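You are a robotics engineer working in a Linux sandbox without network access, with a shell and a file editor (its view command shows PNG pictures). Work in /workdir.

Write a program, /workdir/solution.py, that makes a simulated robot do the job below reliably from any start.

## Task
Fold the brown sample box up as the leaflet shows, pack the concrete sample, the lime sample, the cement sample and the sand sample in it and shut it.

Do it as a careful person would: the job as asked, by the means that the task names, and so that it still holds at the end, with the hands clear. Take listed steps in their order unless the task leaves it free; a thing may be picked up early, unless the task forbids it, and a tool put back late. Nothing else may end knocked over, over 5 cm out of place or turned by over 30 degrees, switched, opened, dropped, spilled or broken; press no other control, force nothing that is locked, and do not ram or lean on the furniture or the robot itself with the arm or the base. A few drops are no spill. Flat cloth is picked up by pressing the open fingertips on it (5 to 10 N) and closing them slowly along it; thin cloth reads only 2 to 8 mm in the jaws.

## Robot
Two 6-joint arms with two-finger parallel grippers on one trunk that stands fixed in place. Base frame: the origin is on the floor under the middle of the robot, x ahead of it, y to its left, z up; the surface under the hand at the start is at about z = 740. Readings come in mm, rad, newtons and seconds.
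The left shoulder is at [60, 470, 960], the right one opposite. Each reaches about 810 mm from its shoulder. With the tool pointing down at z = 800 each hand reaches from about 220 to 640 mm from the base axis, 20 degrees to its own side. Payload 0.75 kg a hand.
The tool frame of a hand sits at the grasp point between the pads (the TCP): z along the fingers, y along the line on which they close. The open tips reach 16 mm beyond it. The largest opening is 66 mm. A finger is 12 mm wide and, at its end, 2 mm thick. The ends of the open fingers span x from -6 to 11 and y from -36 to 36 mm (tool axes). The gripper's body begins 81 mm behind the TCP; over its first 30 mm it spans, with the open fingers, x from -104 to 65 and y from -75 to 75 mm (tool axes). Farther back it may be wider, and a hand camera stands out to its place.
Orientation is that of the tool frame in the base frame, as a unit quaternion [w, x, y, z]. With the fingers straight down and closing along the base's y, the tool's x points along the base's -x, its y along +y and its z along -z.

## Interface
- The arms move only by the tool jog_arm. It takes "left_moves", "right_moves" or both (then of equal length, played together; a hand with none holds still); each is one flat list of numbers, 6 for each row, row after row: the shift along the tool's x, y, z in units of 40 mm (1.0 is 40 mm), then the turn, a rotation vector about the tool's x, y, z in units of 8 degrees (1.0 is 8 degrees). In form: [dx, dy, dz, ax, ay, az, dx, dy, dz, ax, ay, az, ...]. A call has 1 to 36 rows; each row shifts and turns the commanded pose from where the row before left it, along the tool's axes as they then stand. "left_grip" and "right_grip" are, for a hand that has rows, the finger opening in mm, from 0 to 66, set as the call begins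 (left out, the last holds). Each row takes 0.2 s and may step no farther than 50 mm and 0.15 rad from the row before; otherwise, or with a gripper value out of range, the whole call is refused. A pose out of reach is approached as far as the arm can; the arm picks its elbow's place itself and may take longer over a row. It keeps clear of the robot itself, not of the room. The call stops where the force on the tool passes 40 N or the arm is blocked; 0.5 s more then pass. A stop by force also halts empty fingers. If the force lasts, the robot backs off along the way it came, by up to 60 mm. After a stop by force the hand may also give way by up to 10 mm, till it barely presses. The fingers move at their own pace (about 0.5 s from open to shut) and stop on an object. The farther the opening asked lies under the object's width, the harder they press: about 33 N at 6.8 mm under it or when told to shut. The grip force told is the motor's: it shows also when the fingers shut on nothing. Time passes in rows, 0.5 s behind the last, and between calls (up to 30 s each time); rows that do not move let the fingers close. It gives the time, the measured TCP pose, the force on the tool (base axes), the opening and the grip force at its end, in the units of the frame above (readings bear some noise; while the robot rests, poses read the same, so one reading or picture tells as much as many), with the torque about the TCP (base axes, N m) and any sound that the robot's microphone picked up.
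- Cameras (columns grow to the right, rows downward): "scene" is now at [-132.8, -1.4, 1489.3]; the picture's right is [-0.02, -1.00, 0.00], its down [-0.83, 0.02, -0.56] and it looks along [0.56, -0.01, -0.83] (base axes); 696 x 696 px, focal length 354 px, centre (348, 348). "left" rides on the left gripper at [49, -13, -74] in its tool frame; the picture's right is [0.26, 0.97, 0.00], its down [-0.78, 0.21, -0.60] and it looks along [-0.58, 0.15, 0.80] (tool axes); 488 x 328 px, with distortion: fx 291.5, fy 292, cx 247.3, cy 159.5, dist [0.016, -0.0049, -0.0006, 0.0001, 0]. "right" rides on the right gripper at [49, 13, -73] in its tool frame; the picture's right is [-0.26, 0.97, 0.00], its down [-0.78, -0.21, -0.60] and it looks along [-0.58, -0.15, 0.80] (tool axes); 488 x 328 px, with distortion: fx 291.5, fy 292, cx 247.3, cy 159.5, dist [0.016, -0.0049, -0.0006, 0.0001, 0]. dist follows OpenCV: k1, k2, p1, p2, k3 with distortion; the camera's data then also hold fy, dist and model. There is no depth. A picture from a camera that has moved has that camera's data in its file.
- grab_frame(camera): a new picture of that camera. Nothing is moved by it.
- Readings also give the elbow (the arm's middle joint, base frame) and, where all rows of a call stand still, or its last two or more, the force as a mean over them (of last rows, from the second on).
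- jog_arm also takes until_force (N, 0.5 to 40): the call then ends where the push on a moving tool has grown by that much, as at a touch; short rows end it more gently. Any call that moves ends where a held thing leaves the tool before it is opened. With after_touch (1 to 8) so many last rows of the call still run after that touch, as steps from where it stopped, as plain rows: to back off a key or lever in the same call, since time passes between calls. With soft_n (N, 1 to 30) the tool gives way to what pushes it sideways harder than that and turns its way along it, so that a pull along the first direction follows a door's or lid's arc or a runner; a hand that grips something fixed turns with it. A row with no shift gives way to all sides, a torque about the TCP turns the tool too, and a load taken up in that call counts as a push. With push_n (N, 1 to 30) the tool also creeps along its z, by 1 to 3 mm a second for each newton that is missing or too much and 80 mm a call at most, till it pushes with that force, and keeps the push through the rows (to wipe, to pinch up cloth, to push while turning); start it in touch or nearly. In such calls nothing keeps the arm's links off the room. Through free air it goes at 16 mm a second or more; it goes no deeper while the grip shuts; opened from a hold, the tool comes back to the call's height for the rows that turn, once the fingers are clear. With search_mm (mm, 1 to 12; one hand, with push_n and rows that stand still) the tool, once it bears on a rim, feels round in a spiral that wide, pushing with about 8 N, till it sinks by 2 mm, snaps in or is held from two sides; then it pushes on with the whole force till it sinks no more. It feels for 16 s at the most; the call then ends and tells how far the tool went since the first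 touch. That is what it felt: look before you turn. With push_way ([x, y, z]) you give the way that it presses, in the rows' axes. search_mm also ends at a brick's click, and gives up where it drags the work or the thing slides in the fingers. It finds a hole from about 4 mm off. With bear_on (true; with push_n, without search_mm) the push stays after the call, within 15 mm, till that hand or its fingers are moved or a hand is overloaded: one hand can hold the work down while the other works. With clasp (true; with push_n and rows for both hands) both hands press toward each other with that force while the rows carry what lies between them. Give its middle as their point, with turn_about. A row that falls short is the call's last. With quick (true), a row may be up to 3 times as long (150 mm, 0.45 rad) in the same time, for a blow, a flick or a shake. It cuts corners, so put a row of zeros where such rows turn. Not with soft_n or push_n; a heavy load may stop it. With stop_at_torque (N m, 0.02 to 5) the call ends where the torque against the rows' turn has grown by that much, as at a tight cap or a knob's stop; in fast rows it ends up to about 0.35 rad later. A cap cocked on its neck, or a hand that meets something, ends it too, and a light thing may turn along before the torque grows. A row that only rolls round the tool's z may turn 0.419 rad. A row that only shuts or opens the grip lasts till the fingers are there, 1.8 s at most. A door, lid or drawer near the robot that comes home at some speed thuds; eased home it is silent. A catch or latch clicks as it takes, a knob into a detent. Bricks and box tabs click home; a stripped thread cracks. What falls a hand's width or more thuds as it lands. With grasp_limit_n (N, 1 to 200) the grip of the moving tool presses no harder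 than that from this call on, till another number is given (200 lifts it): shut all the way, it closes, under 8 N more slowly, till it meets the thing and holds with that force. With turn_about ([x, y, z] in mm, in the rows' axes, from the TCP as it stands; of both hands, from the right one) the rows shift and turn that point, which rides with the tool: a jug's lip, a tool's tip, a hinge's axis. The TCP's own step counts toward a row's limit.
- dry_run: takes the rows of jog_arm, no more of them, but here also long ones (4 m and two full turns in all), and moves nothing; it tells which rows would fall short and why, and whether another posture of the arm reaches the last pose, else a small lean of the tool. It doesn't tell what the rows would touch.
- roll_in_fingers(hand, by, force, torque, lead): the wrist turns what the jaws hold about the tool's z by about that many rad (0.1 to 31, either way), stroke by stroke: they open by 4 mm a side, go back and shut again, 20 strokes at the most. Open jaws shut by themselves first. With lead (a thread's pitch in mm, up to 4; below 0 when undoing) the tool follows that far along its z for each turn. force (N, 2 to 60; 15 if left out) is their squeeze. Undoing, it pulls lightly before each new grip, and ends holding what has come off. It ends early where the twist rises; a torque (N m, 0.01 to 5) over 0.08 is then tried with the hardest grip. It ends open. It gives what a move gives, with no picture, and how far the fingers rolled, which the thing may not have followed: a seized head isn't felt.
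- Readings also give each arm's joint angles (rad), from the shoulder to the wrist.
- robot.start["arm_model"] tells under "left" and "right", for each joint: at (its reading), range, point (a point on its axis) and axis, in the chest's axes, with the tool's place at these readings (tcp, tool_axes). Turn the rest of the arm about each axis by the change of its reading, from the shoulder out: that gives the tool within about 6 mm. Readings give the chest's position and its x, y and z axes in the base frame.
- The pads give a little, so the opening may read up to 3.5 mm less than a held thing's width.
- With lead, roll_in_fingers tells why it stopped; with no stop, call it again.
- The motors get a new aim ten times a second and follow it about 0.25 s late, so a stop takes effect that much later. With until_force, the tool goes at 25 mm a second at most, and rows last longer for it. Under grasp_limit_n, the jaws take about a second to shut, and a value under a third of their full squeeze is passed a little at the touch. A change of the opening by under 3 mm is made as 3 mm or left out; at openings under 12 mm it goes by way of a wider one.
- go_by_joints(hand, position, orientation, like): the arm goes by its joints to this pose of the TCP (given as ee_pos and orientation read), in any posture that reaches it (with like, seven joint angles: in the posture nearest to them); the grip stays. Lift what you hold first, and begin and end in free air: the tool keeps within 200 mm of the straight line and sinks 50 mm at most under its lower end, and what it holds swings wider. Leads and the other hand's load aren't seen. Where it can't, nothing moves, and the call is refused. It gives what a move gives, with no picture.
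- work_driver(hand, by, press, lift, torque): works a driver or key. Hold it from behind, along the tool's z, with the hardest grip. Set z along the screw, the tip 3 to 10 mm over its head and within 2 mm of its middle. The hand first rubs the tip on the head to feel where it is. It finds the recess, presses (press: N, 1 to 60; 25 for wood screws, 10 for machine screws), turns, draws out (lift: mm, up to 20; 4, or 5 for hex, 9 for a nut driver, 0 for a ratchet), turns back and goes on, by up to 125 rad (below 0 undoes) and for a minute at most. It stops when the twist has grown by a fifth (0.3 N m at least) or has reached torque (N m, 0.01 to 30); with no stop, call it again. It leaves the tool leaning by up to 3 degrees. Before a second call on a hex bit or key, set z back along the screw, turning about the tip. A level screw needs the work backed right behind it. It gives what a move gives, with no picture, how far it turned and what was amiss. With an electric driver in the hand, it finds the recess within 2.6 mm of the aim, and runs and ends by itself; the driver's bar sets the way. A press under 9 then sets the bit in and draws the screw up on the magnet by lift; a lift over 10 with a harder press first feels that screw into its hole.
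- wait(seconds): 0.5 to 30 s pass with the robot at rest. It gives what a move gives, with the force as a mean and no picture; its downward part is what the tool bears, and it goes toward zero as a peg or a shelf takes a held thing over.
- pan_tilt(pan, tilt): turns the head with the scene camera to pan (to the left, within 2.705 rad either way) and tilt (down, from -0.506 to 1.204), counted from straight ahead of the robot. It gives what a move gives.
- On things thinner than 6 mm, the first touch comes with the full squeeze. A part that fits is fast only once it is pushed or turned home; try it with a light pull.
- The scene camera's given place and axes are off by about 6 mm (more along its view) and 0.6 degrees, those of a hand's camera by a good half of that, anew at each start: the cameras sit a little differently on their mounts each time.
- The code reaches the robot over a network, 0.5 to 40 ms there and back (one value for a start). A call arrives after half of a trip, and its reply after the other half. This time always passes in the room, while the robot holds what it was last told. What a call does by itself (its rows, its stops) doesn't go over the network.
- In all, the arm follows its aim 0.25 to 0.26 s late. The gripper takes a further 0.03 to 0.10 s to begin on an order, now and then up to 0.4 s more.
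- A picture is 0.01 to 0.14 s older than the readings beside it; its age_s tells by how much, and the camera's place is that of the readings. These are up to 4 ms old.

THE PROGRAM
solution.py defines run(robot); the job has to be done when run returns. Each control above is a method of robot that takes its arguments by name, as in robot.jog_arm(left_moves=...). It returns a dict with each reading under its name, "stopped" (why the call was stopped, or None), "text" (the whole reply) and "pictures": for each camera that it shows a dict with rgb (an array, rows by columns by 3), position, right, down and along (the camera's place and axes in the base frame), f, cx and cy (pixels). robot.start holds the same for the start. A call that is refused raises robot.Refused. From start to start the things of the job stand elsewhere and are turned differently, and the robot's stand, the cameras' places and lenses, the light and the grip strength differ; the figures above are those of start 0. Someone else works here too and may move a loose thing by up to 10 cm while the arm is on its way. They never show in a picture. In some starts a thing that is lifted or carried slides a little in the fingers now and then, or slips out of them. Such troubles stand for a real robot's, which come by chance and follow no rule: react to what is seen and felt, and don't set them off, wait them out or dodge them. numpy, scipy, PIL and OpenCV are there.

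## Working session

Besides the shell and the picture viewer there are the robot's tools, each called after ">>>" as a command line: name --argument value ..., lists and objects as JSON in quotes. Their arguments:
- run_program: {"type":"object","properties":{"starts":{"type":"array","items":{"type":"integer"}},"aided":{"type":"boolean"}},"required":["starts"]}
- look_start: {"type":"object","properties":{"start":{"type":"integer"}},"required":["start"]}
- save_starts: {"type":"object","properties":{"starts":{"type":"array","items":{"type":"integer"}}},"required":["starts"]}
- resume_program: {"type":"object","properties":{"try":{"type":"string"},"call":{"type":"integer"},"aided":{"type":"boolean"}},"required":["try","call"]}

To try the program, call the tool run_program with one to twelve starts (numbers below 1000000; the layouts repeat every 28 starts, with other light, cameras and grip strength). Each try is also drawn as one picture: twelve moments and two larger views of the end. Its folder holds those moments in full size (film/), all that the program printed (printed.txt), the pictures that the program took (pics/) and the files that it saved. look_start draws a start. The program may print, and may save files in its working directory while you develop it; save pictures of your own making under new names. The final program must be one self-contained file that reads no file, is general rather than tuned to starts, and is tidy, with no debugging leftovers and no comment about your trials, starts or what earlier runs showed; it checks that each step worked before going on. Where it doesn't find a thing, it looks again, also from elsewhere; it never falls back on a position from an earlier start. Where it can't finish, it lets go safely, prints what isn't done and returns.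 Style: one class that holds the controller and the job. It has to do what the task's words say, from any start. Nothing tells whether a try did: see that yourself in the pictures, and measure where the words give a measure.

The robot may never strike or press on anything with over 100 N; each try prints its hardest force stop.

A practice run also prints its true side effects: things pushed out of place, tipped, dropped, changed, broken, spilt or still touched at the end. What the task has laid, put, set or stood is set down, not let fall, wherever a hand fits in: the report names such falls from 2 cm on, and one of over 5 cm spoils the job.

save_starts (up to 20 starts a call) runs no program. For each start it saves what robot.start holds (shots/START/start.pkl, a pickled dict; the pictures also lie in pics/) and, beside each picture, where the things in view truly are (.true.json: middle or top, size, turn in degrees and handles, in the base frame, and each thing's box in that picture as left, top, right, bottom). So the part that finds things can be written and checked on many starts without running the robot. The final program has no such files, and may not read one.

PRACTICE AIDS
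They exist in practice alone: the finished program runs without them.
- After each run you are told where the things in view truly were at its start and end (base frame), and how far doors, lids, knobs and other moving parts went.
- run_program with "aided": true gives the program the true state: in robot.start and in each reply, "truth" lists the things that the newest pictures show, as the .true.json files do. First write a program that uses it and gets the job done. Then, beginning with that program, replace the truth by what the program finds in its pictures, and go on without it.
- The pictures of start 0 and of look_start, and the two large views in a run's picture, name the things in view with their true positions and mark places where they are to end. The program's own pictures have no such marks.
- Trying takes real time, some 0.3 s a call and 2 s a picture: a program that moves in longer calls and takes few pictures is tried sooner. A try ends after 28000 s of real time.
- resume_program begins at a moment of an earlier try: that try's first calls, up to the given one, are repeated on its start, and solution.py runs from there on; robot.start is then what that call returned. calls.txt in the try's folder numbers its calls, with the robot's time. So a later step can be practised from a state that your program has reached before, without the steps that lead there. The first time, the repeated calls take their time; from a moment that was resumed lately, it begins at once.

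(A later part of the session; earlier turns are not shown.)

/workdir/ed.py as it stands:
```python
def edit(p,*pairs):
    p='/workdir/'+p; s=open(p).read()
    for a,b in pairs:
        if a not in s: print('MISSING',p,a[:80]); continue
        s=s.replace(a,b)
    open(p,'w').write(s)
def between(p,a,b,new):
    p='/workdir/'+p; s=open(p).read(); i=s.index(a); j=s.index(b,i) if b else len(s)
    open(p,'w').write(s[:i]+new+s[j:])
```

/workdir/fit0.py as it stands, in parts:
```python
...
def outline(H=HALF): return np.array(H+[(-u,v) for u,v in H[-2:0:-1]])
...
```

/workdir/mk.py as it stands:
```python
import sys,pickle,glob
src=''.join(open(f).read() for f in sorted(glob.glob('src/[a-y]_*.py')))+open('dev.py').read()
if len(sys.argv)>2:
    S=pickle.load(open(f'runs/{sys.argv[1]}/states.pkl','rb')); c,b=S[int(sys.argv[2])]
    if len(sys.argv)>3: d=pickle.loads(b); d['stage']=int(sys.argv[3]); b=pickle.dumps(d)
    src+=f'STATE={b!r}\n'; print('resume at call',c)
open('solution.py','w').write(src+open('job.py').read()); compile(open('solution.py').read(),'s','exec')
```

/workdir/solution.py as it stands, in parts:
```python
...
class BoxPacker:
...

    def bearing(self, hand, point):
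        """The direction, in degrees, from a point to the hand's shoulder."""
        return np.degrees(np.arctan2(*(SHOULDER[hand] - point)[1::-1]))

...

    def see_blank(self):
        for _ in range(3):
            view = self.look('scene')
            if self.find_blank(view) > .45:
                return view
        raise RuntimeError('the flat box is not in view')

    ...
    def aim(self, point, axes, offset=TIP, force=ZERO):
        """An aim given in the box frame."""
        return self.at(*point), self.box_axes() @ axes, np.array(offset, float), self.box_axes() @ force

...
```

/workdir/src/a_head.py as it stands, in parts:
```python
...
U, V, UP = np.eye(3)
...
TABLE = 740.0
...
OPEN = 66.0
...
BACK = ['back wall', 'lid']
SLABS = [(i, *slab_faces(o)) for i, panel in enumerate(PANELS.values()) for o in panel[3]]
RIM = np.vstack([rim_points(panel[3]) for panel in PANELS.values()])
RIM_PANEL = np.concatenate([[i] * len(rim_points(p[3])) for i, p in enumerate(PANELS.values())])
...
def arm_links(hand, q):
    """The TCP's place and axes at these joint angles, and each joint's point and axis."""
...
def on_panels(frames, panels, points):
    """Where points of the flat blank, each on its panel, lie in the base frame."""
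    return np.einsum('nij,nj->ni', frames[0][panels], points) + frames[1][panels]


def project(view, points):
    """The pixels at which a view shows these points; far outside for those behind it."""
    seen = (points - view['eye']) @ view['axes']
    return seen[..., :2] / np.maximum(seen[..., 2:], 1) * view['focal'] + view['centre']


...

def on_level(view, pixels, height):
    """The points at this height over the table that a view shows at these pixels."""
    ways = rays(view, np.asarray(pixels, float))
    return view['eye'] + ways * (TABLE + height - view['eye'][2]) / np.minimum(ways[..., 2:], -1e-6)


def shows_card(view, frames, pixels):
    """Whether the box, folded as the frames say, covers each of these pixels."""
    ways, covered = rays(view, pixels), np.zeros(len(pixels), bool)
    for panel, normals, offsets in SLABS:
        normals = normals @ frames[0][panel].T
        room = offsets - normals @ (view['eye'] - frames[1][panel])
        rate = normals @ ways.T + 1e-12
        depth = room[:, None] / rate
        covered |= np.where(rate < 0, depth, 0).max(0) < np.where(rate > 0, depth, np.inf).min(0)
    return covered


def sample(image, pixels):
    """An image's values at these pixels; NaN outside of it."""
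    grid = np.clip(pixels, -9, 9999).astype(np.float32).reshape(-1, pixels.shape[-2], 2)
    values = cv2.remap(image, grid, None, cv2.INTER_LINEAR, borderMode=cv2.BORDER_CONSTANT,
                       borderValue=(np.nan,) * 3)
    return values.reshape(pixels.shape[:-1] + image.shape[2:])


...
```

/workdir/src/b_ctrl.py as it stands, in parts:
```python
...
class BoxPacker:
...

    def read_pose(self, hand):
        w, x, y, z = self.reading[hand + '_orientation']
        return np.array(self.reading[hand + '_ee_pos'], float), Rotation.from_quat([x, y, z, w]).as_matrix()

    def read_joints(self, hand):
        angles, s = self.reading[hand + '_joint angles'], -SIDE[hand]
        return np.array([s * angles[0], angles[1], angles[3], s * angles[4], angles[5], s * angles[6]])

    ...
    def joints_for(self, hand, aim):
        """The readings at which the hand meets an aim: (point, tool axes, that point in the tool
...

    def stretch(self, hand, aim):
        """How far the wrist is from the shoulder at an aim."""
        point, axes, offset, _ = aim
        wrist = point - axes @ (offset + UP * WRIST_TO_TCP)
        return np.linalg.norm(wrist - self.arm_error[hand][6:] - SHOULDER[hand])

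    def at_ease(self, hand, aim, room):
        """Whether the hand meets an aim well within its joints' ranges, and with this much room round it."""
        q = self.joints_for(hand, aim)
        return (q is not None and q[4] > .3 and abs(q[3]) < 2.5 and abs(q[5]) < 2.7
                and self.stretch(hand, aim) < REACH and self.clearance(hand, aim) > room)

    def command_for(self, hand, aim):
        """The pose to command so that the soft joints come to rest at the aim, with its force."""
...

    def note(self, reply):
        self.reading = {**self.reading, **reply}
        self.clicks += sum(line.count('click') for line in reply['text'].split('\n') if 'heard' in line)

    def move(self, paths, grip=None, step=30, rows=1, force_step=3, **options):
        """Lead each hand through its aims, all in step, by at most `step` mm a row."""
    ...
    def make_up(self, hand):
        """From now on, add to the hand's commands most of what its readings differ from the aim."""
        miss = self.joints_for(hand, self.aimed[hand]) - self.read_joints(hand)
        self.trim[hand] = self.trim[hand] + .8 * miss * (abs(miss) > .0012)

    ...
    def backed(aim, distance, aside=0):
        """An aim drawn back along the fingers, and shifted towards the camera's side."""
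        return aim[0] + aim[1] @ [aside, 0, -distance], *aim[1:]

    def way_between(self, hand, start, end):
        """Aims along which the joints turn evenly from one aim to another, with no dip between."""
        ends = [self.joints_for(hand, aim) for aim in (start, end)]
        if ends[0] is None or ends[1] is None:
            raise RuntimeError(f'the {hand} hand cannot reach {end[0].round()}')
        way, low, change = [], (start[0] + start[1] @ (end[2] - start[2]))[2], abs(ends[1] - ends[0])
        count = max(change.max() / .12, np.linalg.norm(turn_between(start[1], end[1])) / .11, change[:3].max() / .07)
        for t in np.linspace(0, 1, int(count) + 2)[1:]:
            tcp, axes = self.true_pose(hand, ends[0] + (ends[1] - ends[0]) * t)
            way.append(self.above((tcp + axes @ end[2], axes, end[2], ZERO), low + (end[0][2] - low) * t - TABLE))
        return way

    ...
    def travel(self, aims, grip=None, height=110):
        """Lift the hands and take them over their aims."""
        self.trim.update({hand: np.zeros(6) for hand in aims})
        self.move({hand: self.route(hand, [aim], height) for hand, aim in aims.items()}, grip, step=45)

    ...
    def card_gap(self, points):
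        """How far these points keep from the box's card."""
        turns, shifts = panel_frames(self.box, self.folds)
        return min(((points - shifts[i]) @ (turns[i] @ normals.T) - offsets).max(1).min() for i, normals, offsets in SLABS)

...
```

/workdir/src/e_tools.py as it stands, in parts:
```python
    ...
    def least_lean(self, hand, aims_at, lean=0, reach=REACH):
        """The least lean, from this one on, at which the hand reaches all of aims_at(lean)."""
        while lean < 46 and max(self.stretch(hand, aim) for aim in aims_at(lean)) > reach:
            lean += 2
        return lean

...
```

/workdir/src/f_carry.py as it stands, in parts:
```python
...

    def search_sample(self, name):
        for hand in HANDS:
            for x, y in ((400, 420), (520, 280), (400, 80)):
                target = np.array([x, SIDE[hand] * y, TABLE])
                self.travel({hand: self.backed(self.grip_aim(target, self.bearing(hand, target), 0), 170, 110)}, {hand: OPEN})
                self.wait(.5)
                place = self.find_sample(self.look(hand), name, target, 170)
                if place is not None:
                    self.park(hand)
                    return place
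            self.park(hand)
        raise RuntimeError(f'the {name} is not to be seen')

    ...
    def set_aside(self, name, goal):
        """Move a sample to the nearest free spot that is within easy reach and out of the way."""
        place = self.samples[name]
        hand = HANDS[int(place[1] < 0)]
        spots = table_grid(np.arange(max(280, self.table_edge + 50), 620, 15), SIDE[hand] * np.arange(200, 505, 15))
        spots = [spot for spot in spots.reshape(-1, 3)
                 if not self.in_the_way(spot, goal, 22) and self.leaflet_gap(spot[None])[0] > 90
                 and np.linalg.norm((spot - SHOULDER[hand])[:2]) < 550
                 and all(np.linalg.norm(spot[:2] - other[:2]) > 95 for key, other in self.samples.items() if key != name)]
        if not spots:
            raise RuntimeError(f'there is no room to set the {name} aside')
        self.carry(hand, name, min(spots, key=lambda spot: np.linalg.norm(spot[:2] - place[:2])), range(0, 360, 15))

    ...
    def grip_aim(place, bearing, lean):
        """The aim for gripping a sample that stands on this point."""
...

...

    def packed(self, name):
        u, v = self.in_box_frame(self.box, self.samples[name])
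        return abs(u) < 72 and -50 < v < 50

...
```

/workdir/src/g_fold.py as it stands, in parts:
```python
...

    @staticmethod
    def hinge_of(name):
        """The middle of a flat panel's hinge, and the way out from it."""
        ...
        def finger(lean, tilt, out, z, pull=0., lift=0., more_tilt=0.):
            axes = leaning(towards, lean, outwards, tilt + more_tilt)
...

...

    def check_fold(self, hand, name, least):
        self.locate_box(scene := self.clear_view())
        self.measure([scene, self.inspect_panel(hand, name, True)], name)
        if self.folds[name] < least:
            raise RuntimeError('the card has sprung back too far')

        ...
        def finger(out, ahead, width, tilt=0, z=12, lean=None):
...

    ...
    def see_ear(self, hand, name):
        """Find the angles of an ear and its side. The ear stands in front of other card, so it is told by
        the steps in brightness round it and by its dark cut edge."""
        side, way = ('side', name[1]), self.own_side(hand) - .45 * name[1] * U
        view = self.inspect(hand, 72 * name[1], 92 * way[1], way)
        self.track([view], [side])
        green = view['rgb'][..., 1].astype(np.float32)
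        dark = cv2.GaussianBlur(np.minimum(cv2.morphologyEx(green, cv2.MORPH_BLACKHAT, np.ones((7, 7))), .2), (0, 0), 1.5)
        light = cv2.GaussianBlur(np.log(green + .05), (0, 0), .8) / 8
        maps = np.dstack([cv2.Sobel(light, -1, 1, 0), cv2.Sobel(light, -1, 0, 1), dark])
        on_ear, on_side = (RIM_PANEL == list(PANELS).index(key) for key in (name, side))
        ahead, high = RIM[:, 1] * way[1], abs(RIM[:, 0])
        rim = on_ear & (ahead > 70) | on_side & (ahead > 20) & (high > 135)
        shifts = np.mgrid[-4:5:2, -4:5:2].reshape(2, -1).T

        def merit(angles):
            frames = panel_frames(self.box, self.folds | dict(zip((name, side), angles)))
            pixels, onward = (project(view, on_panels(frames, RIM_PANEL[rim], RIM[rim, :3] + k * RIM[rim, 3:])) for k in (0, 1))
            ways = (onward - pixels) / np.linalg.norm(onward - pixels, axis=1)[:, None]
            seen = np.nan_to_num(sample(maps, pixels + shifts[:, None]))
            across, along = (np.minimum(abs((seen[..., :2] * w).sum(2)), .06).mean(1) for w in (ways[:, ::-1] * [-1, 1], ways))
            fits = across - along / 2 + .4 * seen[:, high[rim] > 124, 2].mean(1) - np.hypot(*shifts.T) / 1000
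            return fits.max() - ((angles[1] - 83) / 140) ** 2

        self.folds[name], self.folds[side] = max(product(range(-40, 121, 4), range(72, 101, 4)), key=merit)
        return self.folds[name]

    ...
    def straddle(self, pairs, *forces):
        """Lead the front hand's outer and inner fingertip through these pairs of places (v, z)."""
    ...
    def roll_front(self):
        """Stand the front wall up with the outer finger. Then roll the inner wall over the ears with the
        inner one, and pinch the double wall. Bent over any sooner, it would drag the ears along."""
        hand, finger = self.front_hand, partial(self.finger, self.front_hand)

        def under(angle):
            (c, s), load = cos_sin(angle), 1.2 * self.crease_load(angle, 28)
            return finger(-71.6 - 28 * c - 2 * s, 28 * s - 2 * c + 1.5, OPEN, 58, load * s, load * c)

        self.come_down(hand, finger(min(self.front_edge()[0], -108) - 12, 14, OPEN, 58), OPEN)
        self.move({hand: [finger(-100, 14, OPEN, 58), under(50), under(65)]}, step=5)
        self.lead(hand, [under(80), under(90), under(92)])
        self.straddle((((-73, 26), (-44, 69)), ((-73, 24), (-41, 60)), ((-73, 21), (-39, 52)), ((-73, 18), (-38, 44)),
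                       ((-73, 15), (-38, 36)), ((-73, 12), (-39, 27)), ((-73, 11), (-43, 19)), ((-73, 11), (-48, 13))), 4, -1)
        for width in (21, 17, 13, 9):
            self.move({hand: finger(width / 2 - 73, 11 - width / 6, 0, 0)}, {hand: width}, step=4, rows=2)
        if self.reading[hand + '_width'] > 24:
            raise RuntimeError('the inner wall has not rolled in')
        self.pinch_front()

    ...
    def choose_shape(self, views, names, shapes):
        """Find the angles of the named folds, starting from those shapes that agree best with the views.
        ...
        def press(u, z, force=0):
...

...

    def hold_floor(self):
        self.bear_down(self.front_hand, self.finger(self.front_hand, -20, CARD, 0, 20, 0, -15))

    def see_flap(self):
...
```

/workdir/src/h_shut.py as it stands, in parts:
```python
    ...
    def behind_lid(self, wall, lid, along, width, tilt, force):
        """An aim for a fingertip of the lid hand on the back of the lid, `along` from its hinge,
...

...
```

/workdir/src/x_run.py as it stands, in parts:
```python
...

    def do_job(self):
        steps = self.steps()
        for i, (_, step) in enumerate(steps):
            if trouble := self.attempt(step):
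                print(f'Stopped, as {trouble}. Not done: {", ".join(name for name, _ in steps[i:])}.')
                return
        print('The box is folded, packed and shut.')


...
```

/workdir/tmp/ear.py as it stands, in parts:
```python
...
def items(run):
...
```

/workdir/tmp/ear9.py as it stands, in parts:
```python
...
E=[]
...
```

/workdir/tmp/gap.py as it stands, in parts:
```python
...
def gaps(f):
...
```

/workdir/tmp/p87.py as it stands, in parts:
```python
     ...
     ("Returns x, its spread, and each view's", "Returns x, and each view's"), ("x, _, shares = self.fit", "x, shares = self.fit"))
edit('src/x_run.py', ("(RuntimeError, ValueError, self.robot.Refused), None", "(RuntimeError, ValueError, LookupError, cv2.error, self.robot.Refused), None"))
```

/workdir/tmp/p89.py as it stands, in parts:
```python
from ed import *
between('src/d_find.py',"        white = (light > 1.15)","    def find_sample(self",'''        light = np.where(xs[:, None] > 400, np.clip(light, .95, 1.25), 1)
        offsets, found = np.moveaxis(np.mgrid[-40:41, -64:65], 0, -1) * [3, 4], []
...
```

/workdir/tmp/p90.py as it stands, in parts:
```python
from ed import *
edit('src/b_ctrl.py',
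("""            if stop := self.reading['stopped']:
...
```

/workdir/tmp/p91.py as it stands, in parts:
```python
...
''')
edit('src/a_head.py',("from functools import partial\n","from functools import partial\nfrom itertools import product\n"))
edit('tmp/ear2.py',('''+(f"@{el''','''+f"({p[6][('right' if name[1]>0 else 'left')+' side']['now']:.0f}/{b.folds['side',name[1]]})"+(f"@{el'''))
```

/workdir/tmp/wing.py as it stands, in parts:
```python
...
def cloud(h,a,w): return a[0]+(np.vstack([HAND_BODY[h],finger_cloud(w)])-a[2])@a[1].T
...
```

```bash
cd /workdir && cat > tmp/p93.py <<'E'
from ed import *
edit('src/b_ctrl.py',
('''    def stretch(self, hand, aim):''','''    def joints_at(self, hand, aim):
        """The same, for an aim that has to be met."""
        q = self.joints_for(hand, aim)
        if q is None:
            raise RuntimeError(f'the {hand} hand cannot reach {aim[0].round()}')
        return q

    def stretch(self, hand, aim):'''),
('''        q = self.joints_for(hand, aim)
        if q is None:
            raise RuntimeError(f'the {hand} hand cannot reach {aim[0].round()}')
        q = q + self.trim[hand]
''','''        q = self.joints_at(hand, aim) + self.trim[hand]
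'''),
("miss = self.joints_for(hand, self.aimed[hand])","miss = self.joints_at(hand, self.aimed[hand])"),
('''        ends = [self.joints_for(hand, aim) for aim in (start, end)]
        if ends[0] is None or ends[1] is None:
            raise RuntimeError(f'the {hand} hand cannot reach {end[0].round()}')
''','''        ends = [self.joints_at(hand, aim) for aim in (start, end)]
'''))
E
PYTHONPATH=. python3 tmp/p93.py; cat > final.py <<'E'
import glob,re,ast,collections
parts=[open(f).read().strip('\n') for f in sorted(glob.glob('src/[a-y]_*.py'))]
s=parts[0]+'\n\n\n'+'\n\n'.join(parts[1:])+'\n'
open('solution.py','w').write(s)
t=ast.parse(s)
words=collections.Counter(re.findall(r'\w+',s))
names=[n.name for n in ast.walk(t) if isinstance(n,ast.FunctionDef)]+[x.id for n in t.body if isinstance(n,ast.Assign) for x in ast.walk(n.targets[0]) if isinstance(x,ast.Name)]+[a.name for n in t.body if isinstance(n,(ast.Import,ast.ImportFrom)) for a in n.names]
print('unused',[n for n in names if words[n]<2])
for f in ast.walk(t):
    if isinstance(f,ast.FunctionDef):
        used={x.id for x in ast.walk(f) if isinstance(x,ast.Name) and isinstance(x.ctx,ast.Load)}
        st={x.id for x in ast.walk(f) if isinstance(x,ast.Name) and isinstance(x.ctx,ast.Store)}|{a.arg for a in f.args.args}
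        if st-used-{'_'}: print(f.name,st-used-{'_'})
L=s.split('\n'); print(len(L),'lines; >120:',sum(len(l)>120 for l in L))
print('nodoc',[f.name for c in t.body if isinstance(c,ast.ClassDef) for f in c.body if isinstance(f,ast.FunctionDef) and not ast.get_docstring(f)])
E
python3 final.py; awk 'length>120{print FILENAME":"FNR": "$0}' src/*.py
```

```text
unused ['on_level', 'run', '__init__', 'numpy']
bearing {'self'}
1914 lines; >120: 21
nodoc ['__init__', 'read_pose', 'read_joints', 'note', 'wait', 'axes_of', 'look', 'see_blank', 'box_axes', 'back_is_up', 'search_sample', 'in_box_frame', 'packed', 'check_fold', 'hold_floor', 'do_job']
src/b_ctrl.py:284:         return min(((points - shifts[i]) @ (turns[i] @ normals.T) - offsets).max(1).min() for i, normals, offsets in SLABS)
src/c_sight.py:31:         colours = np.vstack([sample(cv2.blur(view['raw'], (3, 3)), project(view, grid)).reshape(-1, 3) for view in views])
src/e_tools.py:65:         return self.aim((0, v, z), axes, (2.5, width / 2 * np.sign(axes[:, 1] @ outwards), 16), UP * lift - outwards * push)
src/e_tools.py:111:             low, high = (np.clip(bound(project(view, points), 0), 0, size - 1).astype(int) for bound in (np.min, np.max))
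src/e_tools.py:138:                 poses = [self.box + np.multiply(step, [span, span, twist]) for step in np.array([*np.ndindex(3, 3, 3)]) - 1]
src/f_carry.py:15:                 self.travel({hand: self.backed(self.grip_aim(target, self.bearing(hand, target), 0), 170, 110)}, {hand: OPEN})
src/f_carry.py:56:                  and all(np.linalg.norm(spot[:2] - other[:2]) > 95 for key, other in self.samples.items() if key != name)]
src/f_carry.py:77:             gap = min((np.linalg.norm(cloud[:, None] - others[:, :3], axis=2) - others[:, 3]).min(), self.card_gap(cloud))
src/f_carry.py:103:         self.move({hand: [press(0), press(0, 0, -5 * UP), press(55, 0, 2 * way - 5 * UP), press(55), press(55, 40)]}, step=8)
src/f_carry.py:126:                 return self.grip_aim(np.r_[place[:2], TABLE], bearing + twist, lean), self.grip_aim(goal, goal_bearing, lean)
src/g_fold.py:123:         leaned = self.least_lean(hand, lambda lean: [finger(22, 44, OPEN, 8, lean=lean), finger(-25, -30, -OPEN, lean=lean),
src/g_fold.py:163:         dark = cv2.GaussianBlur(np.minimum(cv2.morphologyEx(green, cv2.MORPH_BLACKHAT, np.ones((7, 7))), .2), (0, 0), 1.5)
src/g_fold.py:173:             pixels, onward = (project(view, on_panels(frames, RIM_PANEL[rim], RIM[rim, :3] + k * RIM[rim, 3:])) for k in (0, 1))
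src/g_fold.py:176:             across, along = (np.minimum(abs((seen[..., :2] * w).sum(2)), .06).mean(1) for w in (ways[:, ::-1] * [-1, 1], ways))
src/g_fold.py:197:             return finger(c * (length - angle / 12), s * length - 1, c * push + s * lift, c * lift - s * push, angle=angle)
src/g_fold.py:223:         self.straddle((((-123, 40), (-70, 51)), ((-123, 22), (-86, 29)), ((-122, 14), (-93, 19)), ((-121, 9), (-98, 12)),
src/g_fold.py:242:                        ((-73, 15), (-38, 36)), ((-73, 12), (-39, 27)), ((-73, 11), (-43, 19)), ((-73, 11), (-48, 13))), 4, -1)
src/h_shut.py:18:         return self.choose_shape(views, BACK, sprung + [(28, 76), (50, 76), (70, 30), (70, 70), (75, 90), (88, 78), (88, 92)])
src/h_shut.py:36:         self.move({hand: [self.finger(hand, v + ahead, max(z - 25, z / 3, 4), OPEN, 45) for ahead in (10, -18)]}, step=8)
src/h_shut.py:61:             way += [self.behind_lid(91, lid, along, -70, 45, 3) for lid, along in ((108, 100), (112, 58), (125, 58), (138, 58))
src/h_shut.py:69:         self.move({self.front_hand: [self.finger(self.front_hand, v, z, -36, 56) for v, z in ((-66, 49), (-76, 54), (-112, 60))]}, step=10)
```

```bash
cd /workdir && cat > tmp/p94.py <<'E'
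from ed import *
between('src/a_head.py','def on_level(','def shows_card(','')
edit('src/b_ctrl.py',
("""        return min(((points - shifts[i]) @ (turns[i] @ normals.T) - offsets).max(1).min() for i, normals, offsets in SLABS)
""","""        return min(((points - shifts[i]) @ (turns[i] @ normals.T) - offsets).max(1).min()
                   for i, normals, offsets in SLABS)
"""),
("""    def read_pose(self, hand):
""","""    def read_pose(self, hand):
        \"\"\"The TCP's place and axes as they are read.\"\"\"
"""),
("""    def read_joints(self, hand):
""","""    def read_joints(self, hand):
        \"\"\"The readings of the six joints that move, signed as in arm_links.\"\"\"
"""),
("""    def note(self, reply):
""","""    def note(self, reply):
        \"\"\"Keep a reply's readings, and count the clicks that were heard.\"\"\"
"""))
edit('src/c_sight.py',
("""        colours = np.vstack([sample(cv2.blur(view['raw'], (3, 3)), project(view, grid)).reshape(-1, 3) for view in views])
""","""        colours = np.reshape([sample(cv2.blur(view['raw'], (3, 3)), project(view, grid)) for view in views], (-1, 3))
"""),
("""    def bearing(self, hand, point):""","""    @staticmethod
    def bearing(hand, point):"""),
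("""    def see_blank(self):
""","""    def see_blank(self):
        \"\"\"Find the flat blank with the scene camera. Returns the view that shows it.\"\"\"
"""))
edit('src/e_tools.py',
("""        return self.aim((0, v, z), axes, (2.5, width / 2 * np.sign(axes[:, 1] @ outwards), 16), UP * lift - outwards * push)
""","""        offset = (2.5, width / 2 * np.sign(axes[:, 1] @ outwards), 16)
        return self.aim((0, v, z), axes, offset, UP * lift - outwards * push)
"""),
("""            low, high = (np.clip(bound(project(view, points), 0), 0, size - 1).astype(int) for bound in (np.min, np.max))
""","""            outline = np.clip(project(view, points), 0, size - 1).astype(int)
            low, high = outline.min(0), outline.max(0)
"""),
("""                poses = [self.box + np.multiply(step, [span, span, twist]) for step in np.array([*np.ndindex(3, 3, 3)]) - 1]
""","""                poses = [self.box + np.multiply(step, [span, span, twist]) for step in product((-1, 0, 1), repeat=3)]
"""))
edit('src/f_carry.py',
("""    def search_sample(self, name):
""","""    def search_sample(self, name):
        \"\"\"Look for a sample from over the table, with each hand on its own side.\"\"\"
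"""),
("""                self.travel({hand: self.backed(self.grip_aim(target, self.bearing(hand, target), 0), 170, 110)}, {hand: OPEN})
""","""                over = self.backed(self.grip_aim(target, self.bearing(hand, target), 0), 170, 110)
                self.travel({hand: over}, {hand: OPEN})
"""),
("""        spots = [spot for spot in spots.reshape(-1, 3)
""","""        others = [other for key, other in self.samples.items() if key != name]
        spots = [spot for spot in spots.reshape(-1, 3)
"""),
("> 95 for key, other in self.samples.items() if key != name)]","> 95 for other in others)]"),
("""            gap = min((np.linalg.norm(cloud[:, None] - others[:, :3], axis=2) - others[:, 3]).min(), self.card_gap(cloud))
""","""            gaps = np.linalg.norm(cloud[:, None] - others[:, :3], axis=2) - others[:, 3]
            gap = min(gaps.min(), self.card_gap(cloud))
"""),
("""        self.move({hand: [press(0), press(0, 0, -5 * UP), press(55, 0, 2 * way - 5 * UP), press(55), press(55, 40)]}, step=8)
""","""        stroke = [press(0), press(0, 0, -5 * UP), press(55, 0, 2 * way - 5 * UP), press(55), press(55, 40)]
        self.move({hand: stroke}, step=8)
"""),
("""                return self.grip_aim(np.r_[place[:2], TABLE], bearing + twist, lean), self.grip_aim(goal, goal_bearing, lean)
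""","""                return (self.grip_aim(np.r_[place[:2], TABLE], bearing + twist, lean),
                        self.grip_aim(goal, goal_bearing, lean))
"""),
("""    def packed(self, name):
""","""    def packed(self, name):
        \"\"\"Whether a sample was last seen within the box's walls.\"\"\"
"""))
edit('src/g_fold.py',
("""        leaned = self.least_lean(hand, lambda lean: [finger(22, 44, OPEN, 8, lean=lean), finger(-25, -30, -OPEN, lean=lean),
                                                     finger(4, -30, 15, lean=lean)], 22)
""","""        farthest = (22, 44, OPEN, 8), (-25, -30, -OPEN), (4, -30, 15)
        leaned = self.least_lean(hand, lambda lean: [finger(*place, lean=lean) for place in farthest], 22)
"""),
("""        dark = cv2.GaussianBlur(np.minimum(cv2.morphologyEx(green, cv2.MORPH_BLACKHAT, np.ones((7, 7))), .2), (0, 0), 1.5)
""","""        dark = np.minimum(cv2.morphologyEx(green, cv2.MORPH_BLACKHAT, np.ones((7, 7))), .2)
"""),
("cv2.Sobel(light, -1, 0, 1), dark])","cv2.Sobel(light, -1, 0, 1), cv2.GaussianBlur(dark, (0, 0), 1.5)])"),
("""            pixels, onward = (project(view, on_panels(frames, RIM_PANEL[rim], RIM[rim, :3] + k * RIM[rim, 3:])) for k in (0, 1))
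""","""            pixels, onward = (project(view, on_panels(frames, RIM_PANEL[rim], RIM[rim, :3] + k * RIM[rim, 3:]))
                              for k in (0, 1))
"""),
("""            across, along = (np.minimum(abs((seen[..., :2] * w).sum(2)), .06).mean(1) for w in (ways[:, ::-1] * [-1, 1], ways))
""","""            across, along = (np.minimum(abs((seen[..., :2] * direction).sum(2)), .06).mean(1)
                             for direction in (ways[:, ::-1] * [-1, 1], ways))
"""),
("""            return finger(c * (length - angle / 12), s * length - 1, c * push + s * lift, c * lift - s * push, angle=angle)
""","""            forces = c * push + s * lift, c * lift - s * push
            return finger(c * (length - angle / 12), s * length - 1, *forces, angle=angle)
"""),
("""        self.straddle((((-123, 40), (-70, 51)), ((-123, 22), (-86, 29)), ((-122, 14), (-93, 19)), ((-121, 9), (-98, 12)),
                       ((-119, 5), (-102, 5)), ((-117, 6), (-105, 4)), ((-115, 7), (-106, 4))), 0, -1)
""","""        self.straddle((((-123, 40), (-70, 51)), ((-123, 22), (-86, 29)), ((-122, 14), (-93, 19)),
                       ((-121, 9), (-98, 12)), ((-119, 5), (-102, 5)), ((-117, 6), (-105, 4)),
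                       ((-115, 7), (-106, 4))), 0, -1)
"""),
("""        self.straddle((((-73, 26), (-44, 69)), ((-73, 24), (-41, 60)), ((-73, 21), (-39, 52)), ((-73, 18), (-38, 44)),
                       ((-73, 15), (-38, 36)), ((-73, 12), (-39, 27)), ((-73, 11), (-43, 19)), ((-73, 11), (-48, 13))), 4, -1)
""","""        self.straddle((((-73, 26), (-44, 69)), ((-73, 24), (-41, 60)), ((-73, 21), (-39, 52)),
                       ((-73, 18), (-38, 44)), ((-73, 15), (-38, 36)), ((-73, 12), (-39, 27)),
                       ((-73, 11), (-43, 19)), ((-73, 11), (-48, 13))), 4, -1)
"""),
("""    def check_fold(self, hand, name, least):
""","""    def check_fold(self, hand, name, least):
        \"\"\"Let go, and see that a panel stands at this angle or more.\"\"\"
"""),
("""    def hold_floor(self):
""","""    def hold_floor(self):
        \"\"\"Keep the box in place with the front hand, from within its walls.\"\"\"
"""))
edit('src/h_shut.py',
("""        return self.choose_shape(views, BACK, sprung + [(28, 76), (50, 76), (70, 30), (70, 70), (75, 90), (88, 78), (88, 92)])
""","""        shutting = [(28, 76), (50, 76), (70, 30), (70, 70), (75, 90), (88, 78), (88, 92)]
        return self.choose_shape(views, BACK, sprung + shutting)
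"""),
("""        self.move({hand: [self.finger(hand, v + ahead, max(z - 25, z / 3, 4), OPEN, 45) for ahead in (10, -18)]}, step=8)
""","""        low = max(z - 25, z / 3, 4)
        self.move({hand: [self.finger(hand, v + ahead, low, OPEN, 45) for ahead in (10, -18)]}, step=8)
"""),
("""            way += [self.behind_lid(91, lid, along, -70, 45, 3) for lid, along in ((108, 100), (112, 58), (125, 58), (138, 58))
                    if lid > 90 + bend]
""","""            way += [self.behind_lid(91, lid, along, -70, 45, 3)
                    for lid, along in ((108, 100), (112, 58), (125, 58), (138, 58)) if lid > 90 + bend]
"""),
("""        self.move({self.front_hand: [self.finger(self.front_hand, v, z, -36, 56) for v, z in ((-66, 49), (-76, 54), (-112, 60))]}, step=10)
""","""        away = [self.finger(self.front_hand, v, z, -36, 56) for v, z in ((-66, 49), (-76, 54), (-112, 60))]
        self.move({self.front_hand: away}, step=10)
"""))
edit('src/x_run.py',("""    def do_job(self):
""","""    def do_job(self):
        \"\"\"Do the steps in turn, and tell what is left undone if one of them does not work.\"\"\"
"""))
E
PYTHONPATH=. python3 tmp/p94.py; (timeout 500 bash allmock.sh 2>&1 | cut -c1-600 | tail -3); echo; python3 tmp/ear9.py runs/091_start77 runs/091_start82; python3 final.py; cp solution.py tmp/final_v1.py
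```

```text
MISSING /workdir/src/c_sight.py     def bearing(self, hand, point):
MISSING /workdir/src/c_sight.py     def see_blank(self):

0 {} |1 {4fold_ear LEAF: 16} |2 {} |3 {} |4 {} |5 {} |6 {} |7 {} |8 {} |9 {} |10 {} |11 {} |12 {} |13 {} |14 {} |15 {} |16 {} |17 {} |18 {} |19 {} |20 {} |21 {} |22 {} |23 {} |24 {} |25 {} |26 {} |27 {} |

6 [0.3 1.6] [1.2 0.8]
unused ['run', '__init__', 'numpy']
bearing {'self'}
1932 lines; >120: 0
nodoc ['__init__', 'wait', 'axes_of', 'look', 'see_blank', 'box_axes', 'back_is_up', 'in_box_frame']
```

```bash
cd /workdir && cat > tmp/p95.py <<'E'
from ed import *
edit('src/d_find.py',
("""    def bearing(self, hand, point):""","""    @staticmethod
    def bearing(hand, point):"""),
("""    def see_blank(self):
""","""    def see_blank(self):
        \"\"\"Find the flat blank with the scene camera. Returns the view that shows it.\"\"\"
"""))
E
PYTHONPATH=. python3 tmp/p95.py; python3 mk.py; N=1 python3 mock.py 3 | tail -2 | cut -c1-200; python3 final.py; cp solution.py tmp/final_v1.py; tail -30 solution.py
```

```text
3 t=1111 {} === stage 12 after call 539
unused ['run', '__init__', 'numpy']
1934 lines; >120: 0
nodoc ['__init__', 'wait', 'axes_of', 'look', 'box_axes', 'back_is_up', 'in_box_frame']
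            self.let_go()
        return trouble

    def steps(self):
        """The job, in the leaflet's order."""
        return [('finding the flat box', self.calibrate),
                ('raising the near side', partial(self.fold_side, -1)),
                ('raising the far side', partial(self.fold_side, 1)),
                ('folding the front ears in', lambda: self.fold_ears(self.front_hand)),
                ('folding the back ears in', lambda: self.fold_ears(self.lid_hand)),
                ('rolling the front wall over the ears', self.fold_front),
                ('raising the near wing', partial(self.fold_wing, -1)),
                ('raising the far wing', partial(self.fold_wing, 1)),
                ('raising the flap', self.fold_flap),
                ('raising the back wall', self.raise_back_wall),
                ('packing the samples', self.pack),
                ('shutting the lid', self.shut)]

    def do_job(self):
        """Do the steps in turn, and tell what is left undone if one of them does not work."""
        steps = self.steps()
        for i, (_, step) in enumerate(steps):
            if trouble := self.attempt(step):
                print(f'Stopped, as {trouble}. Not done: {", ".join(name for name, _ in steps[i:])}.')
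                return
        print('The box is folded, packed and shut.')


def run(robot):
    BoxPacker(robot).do_job()
```

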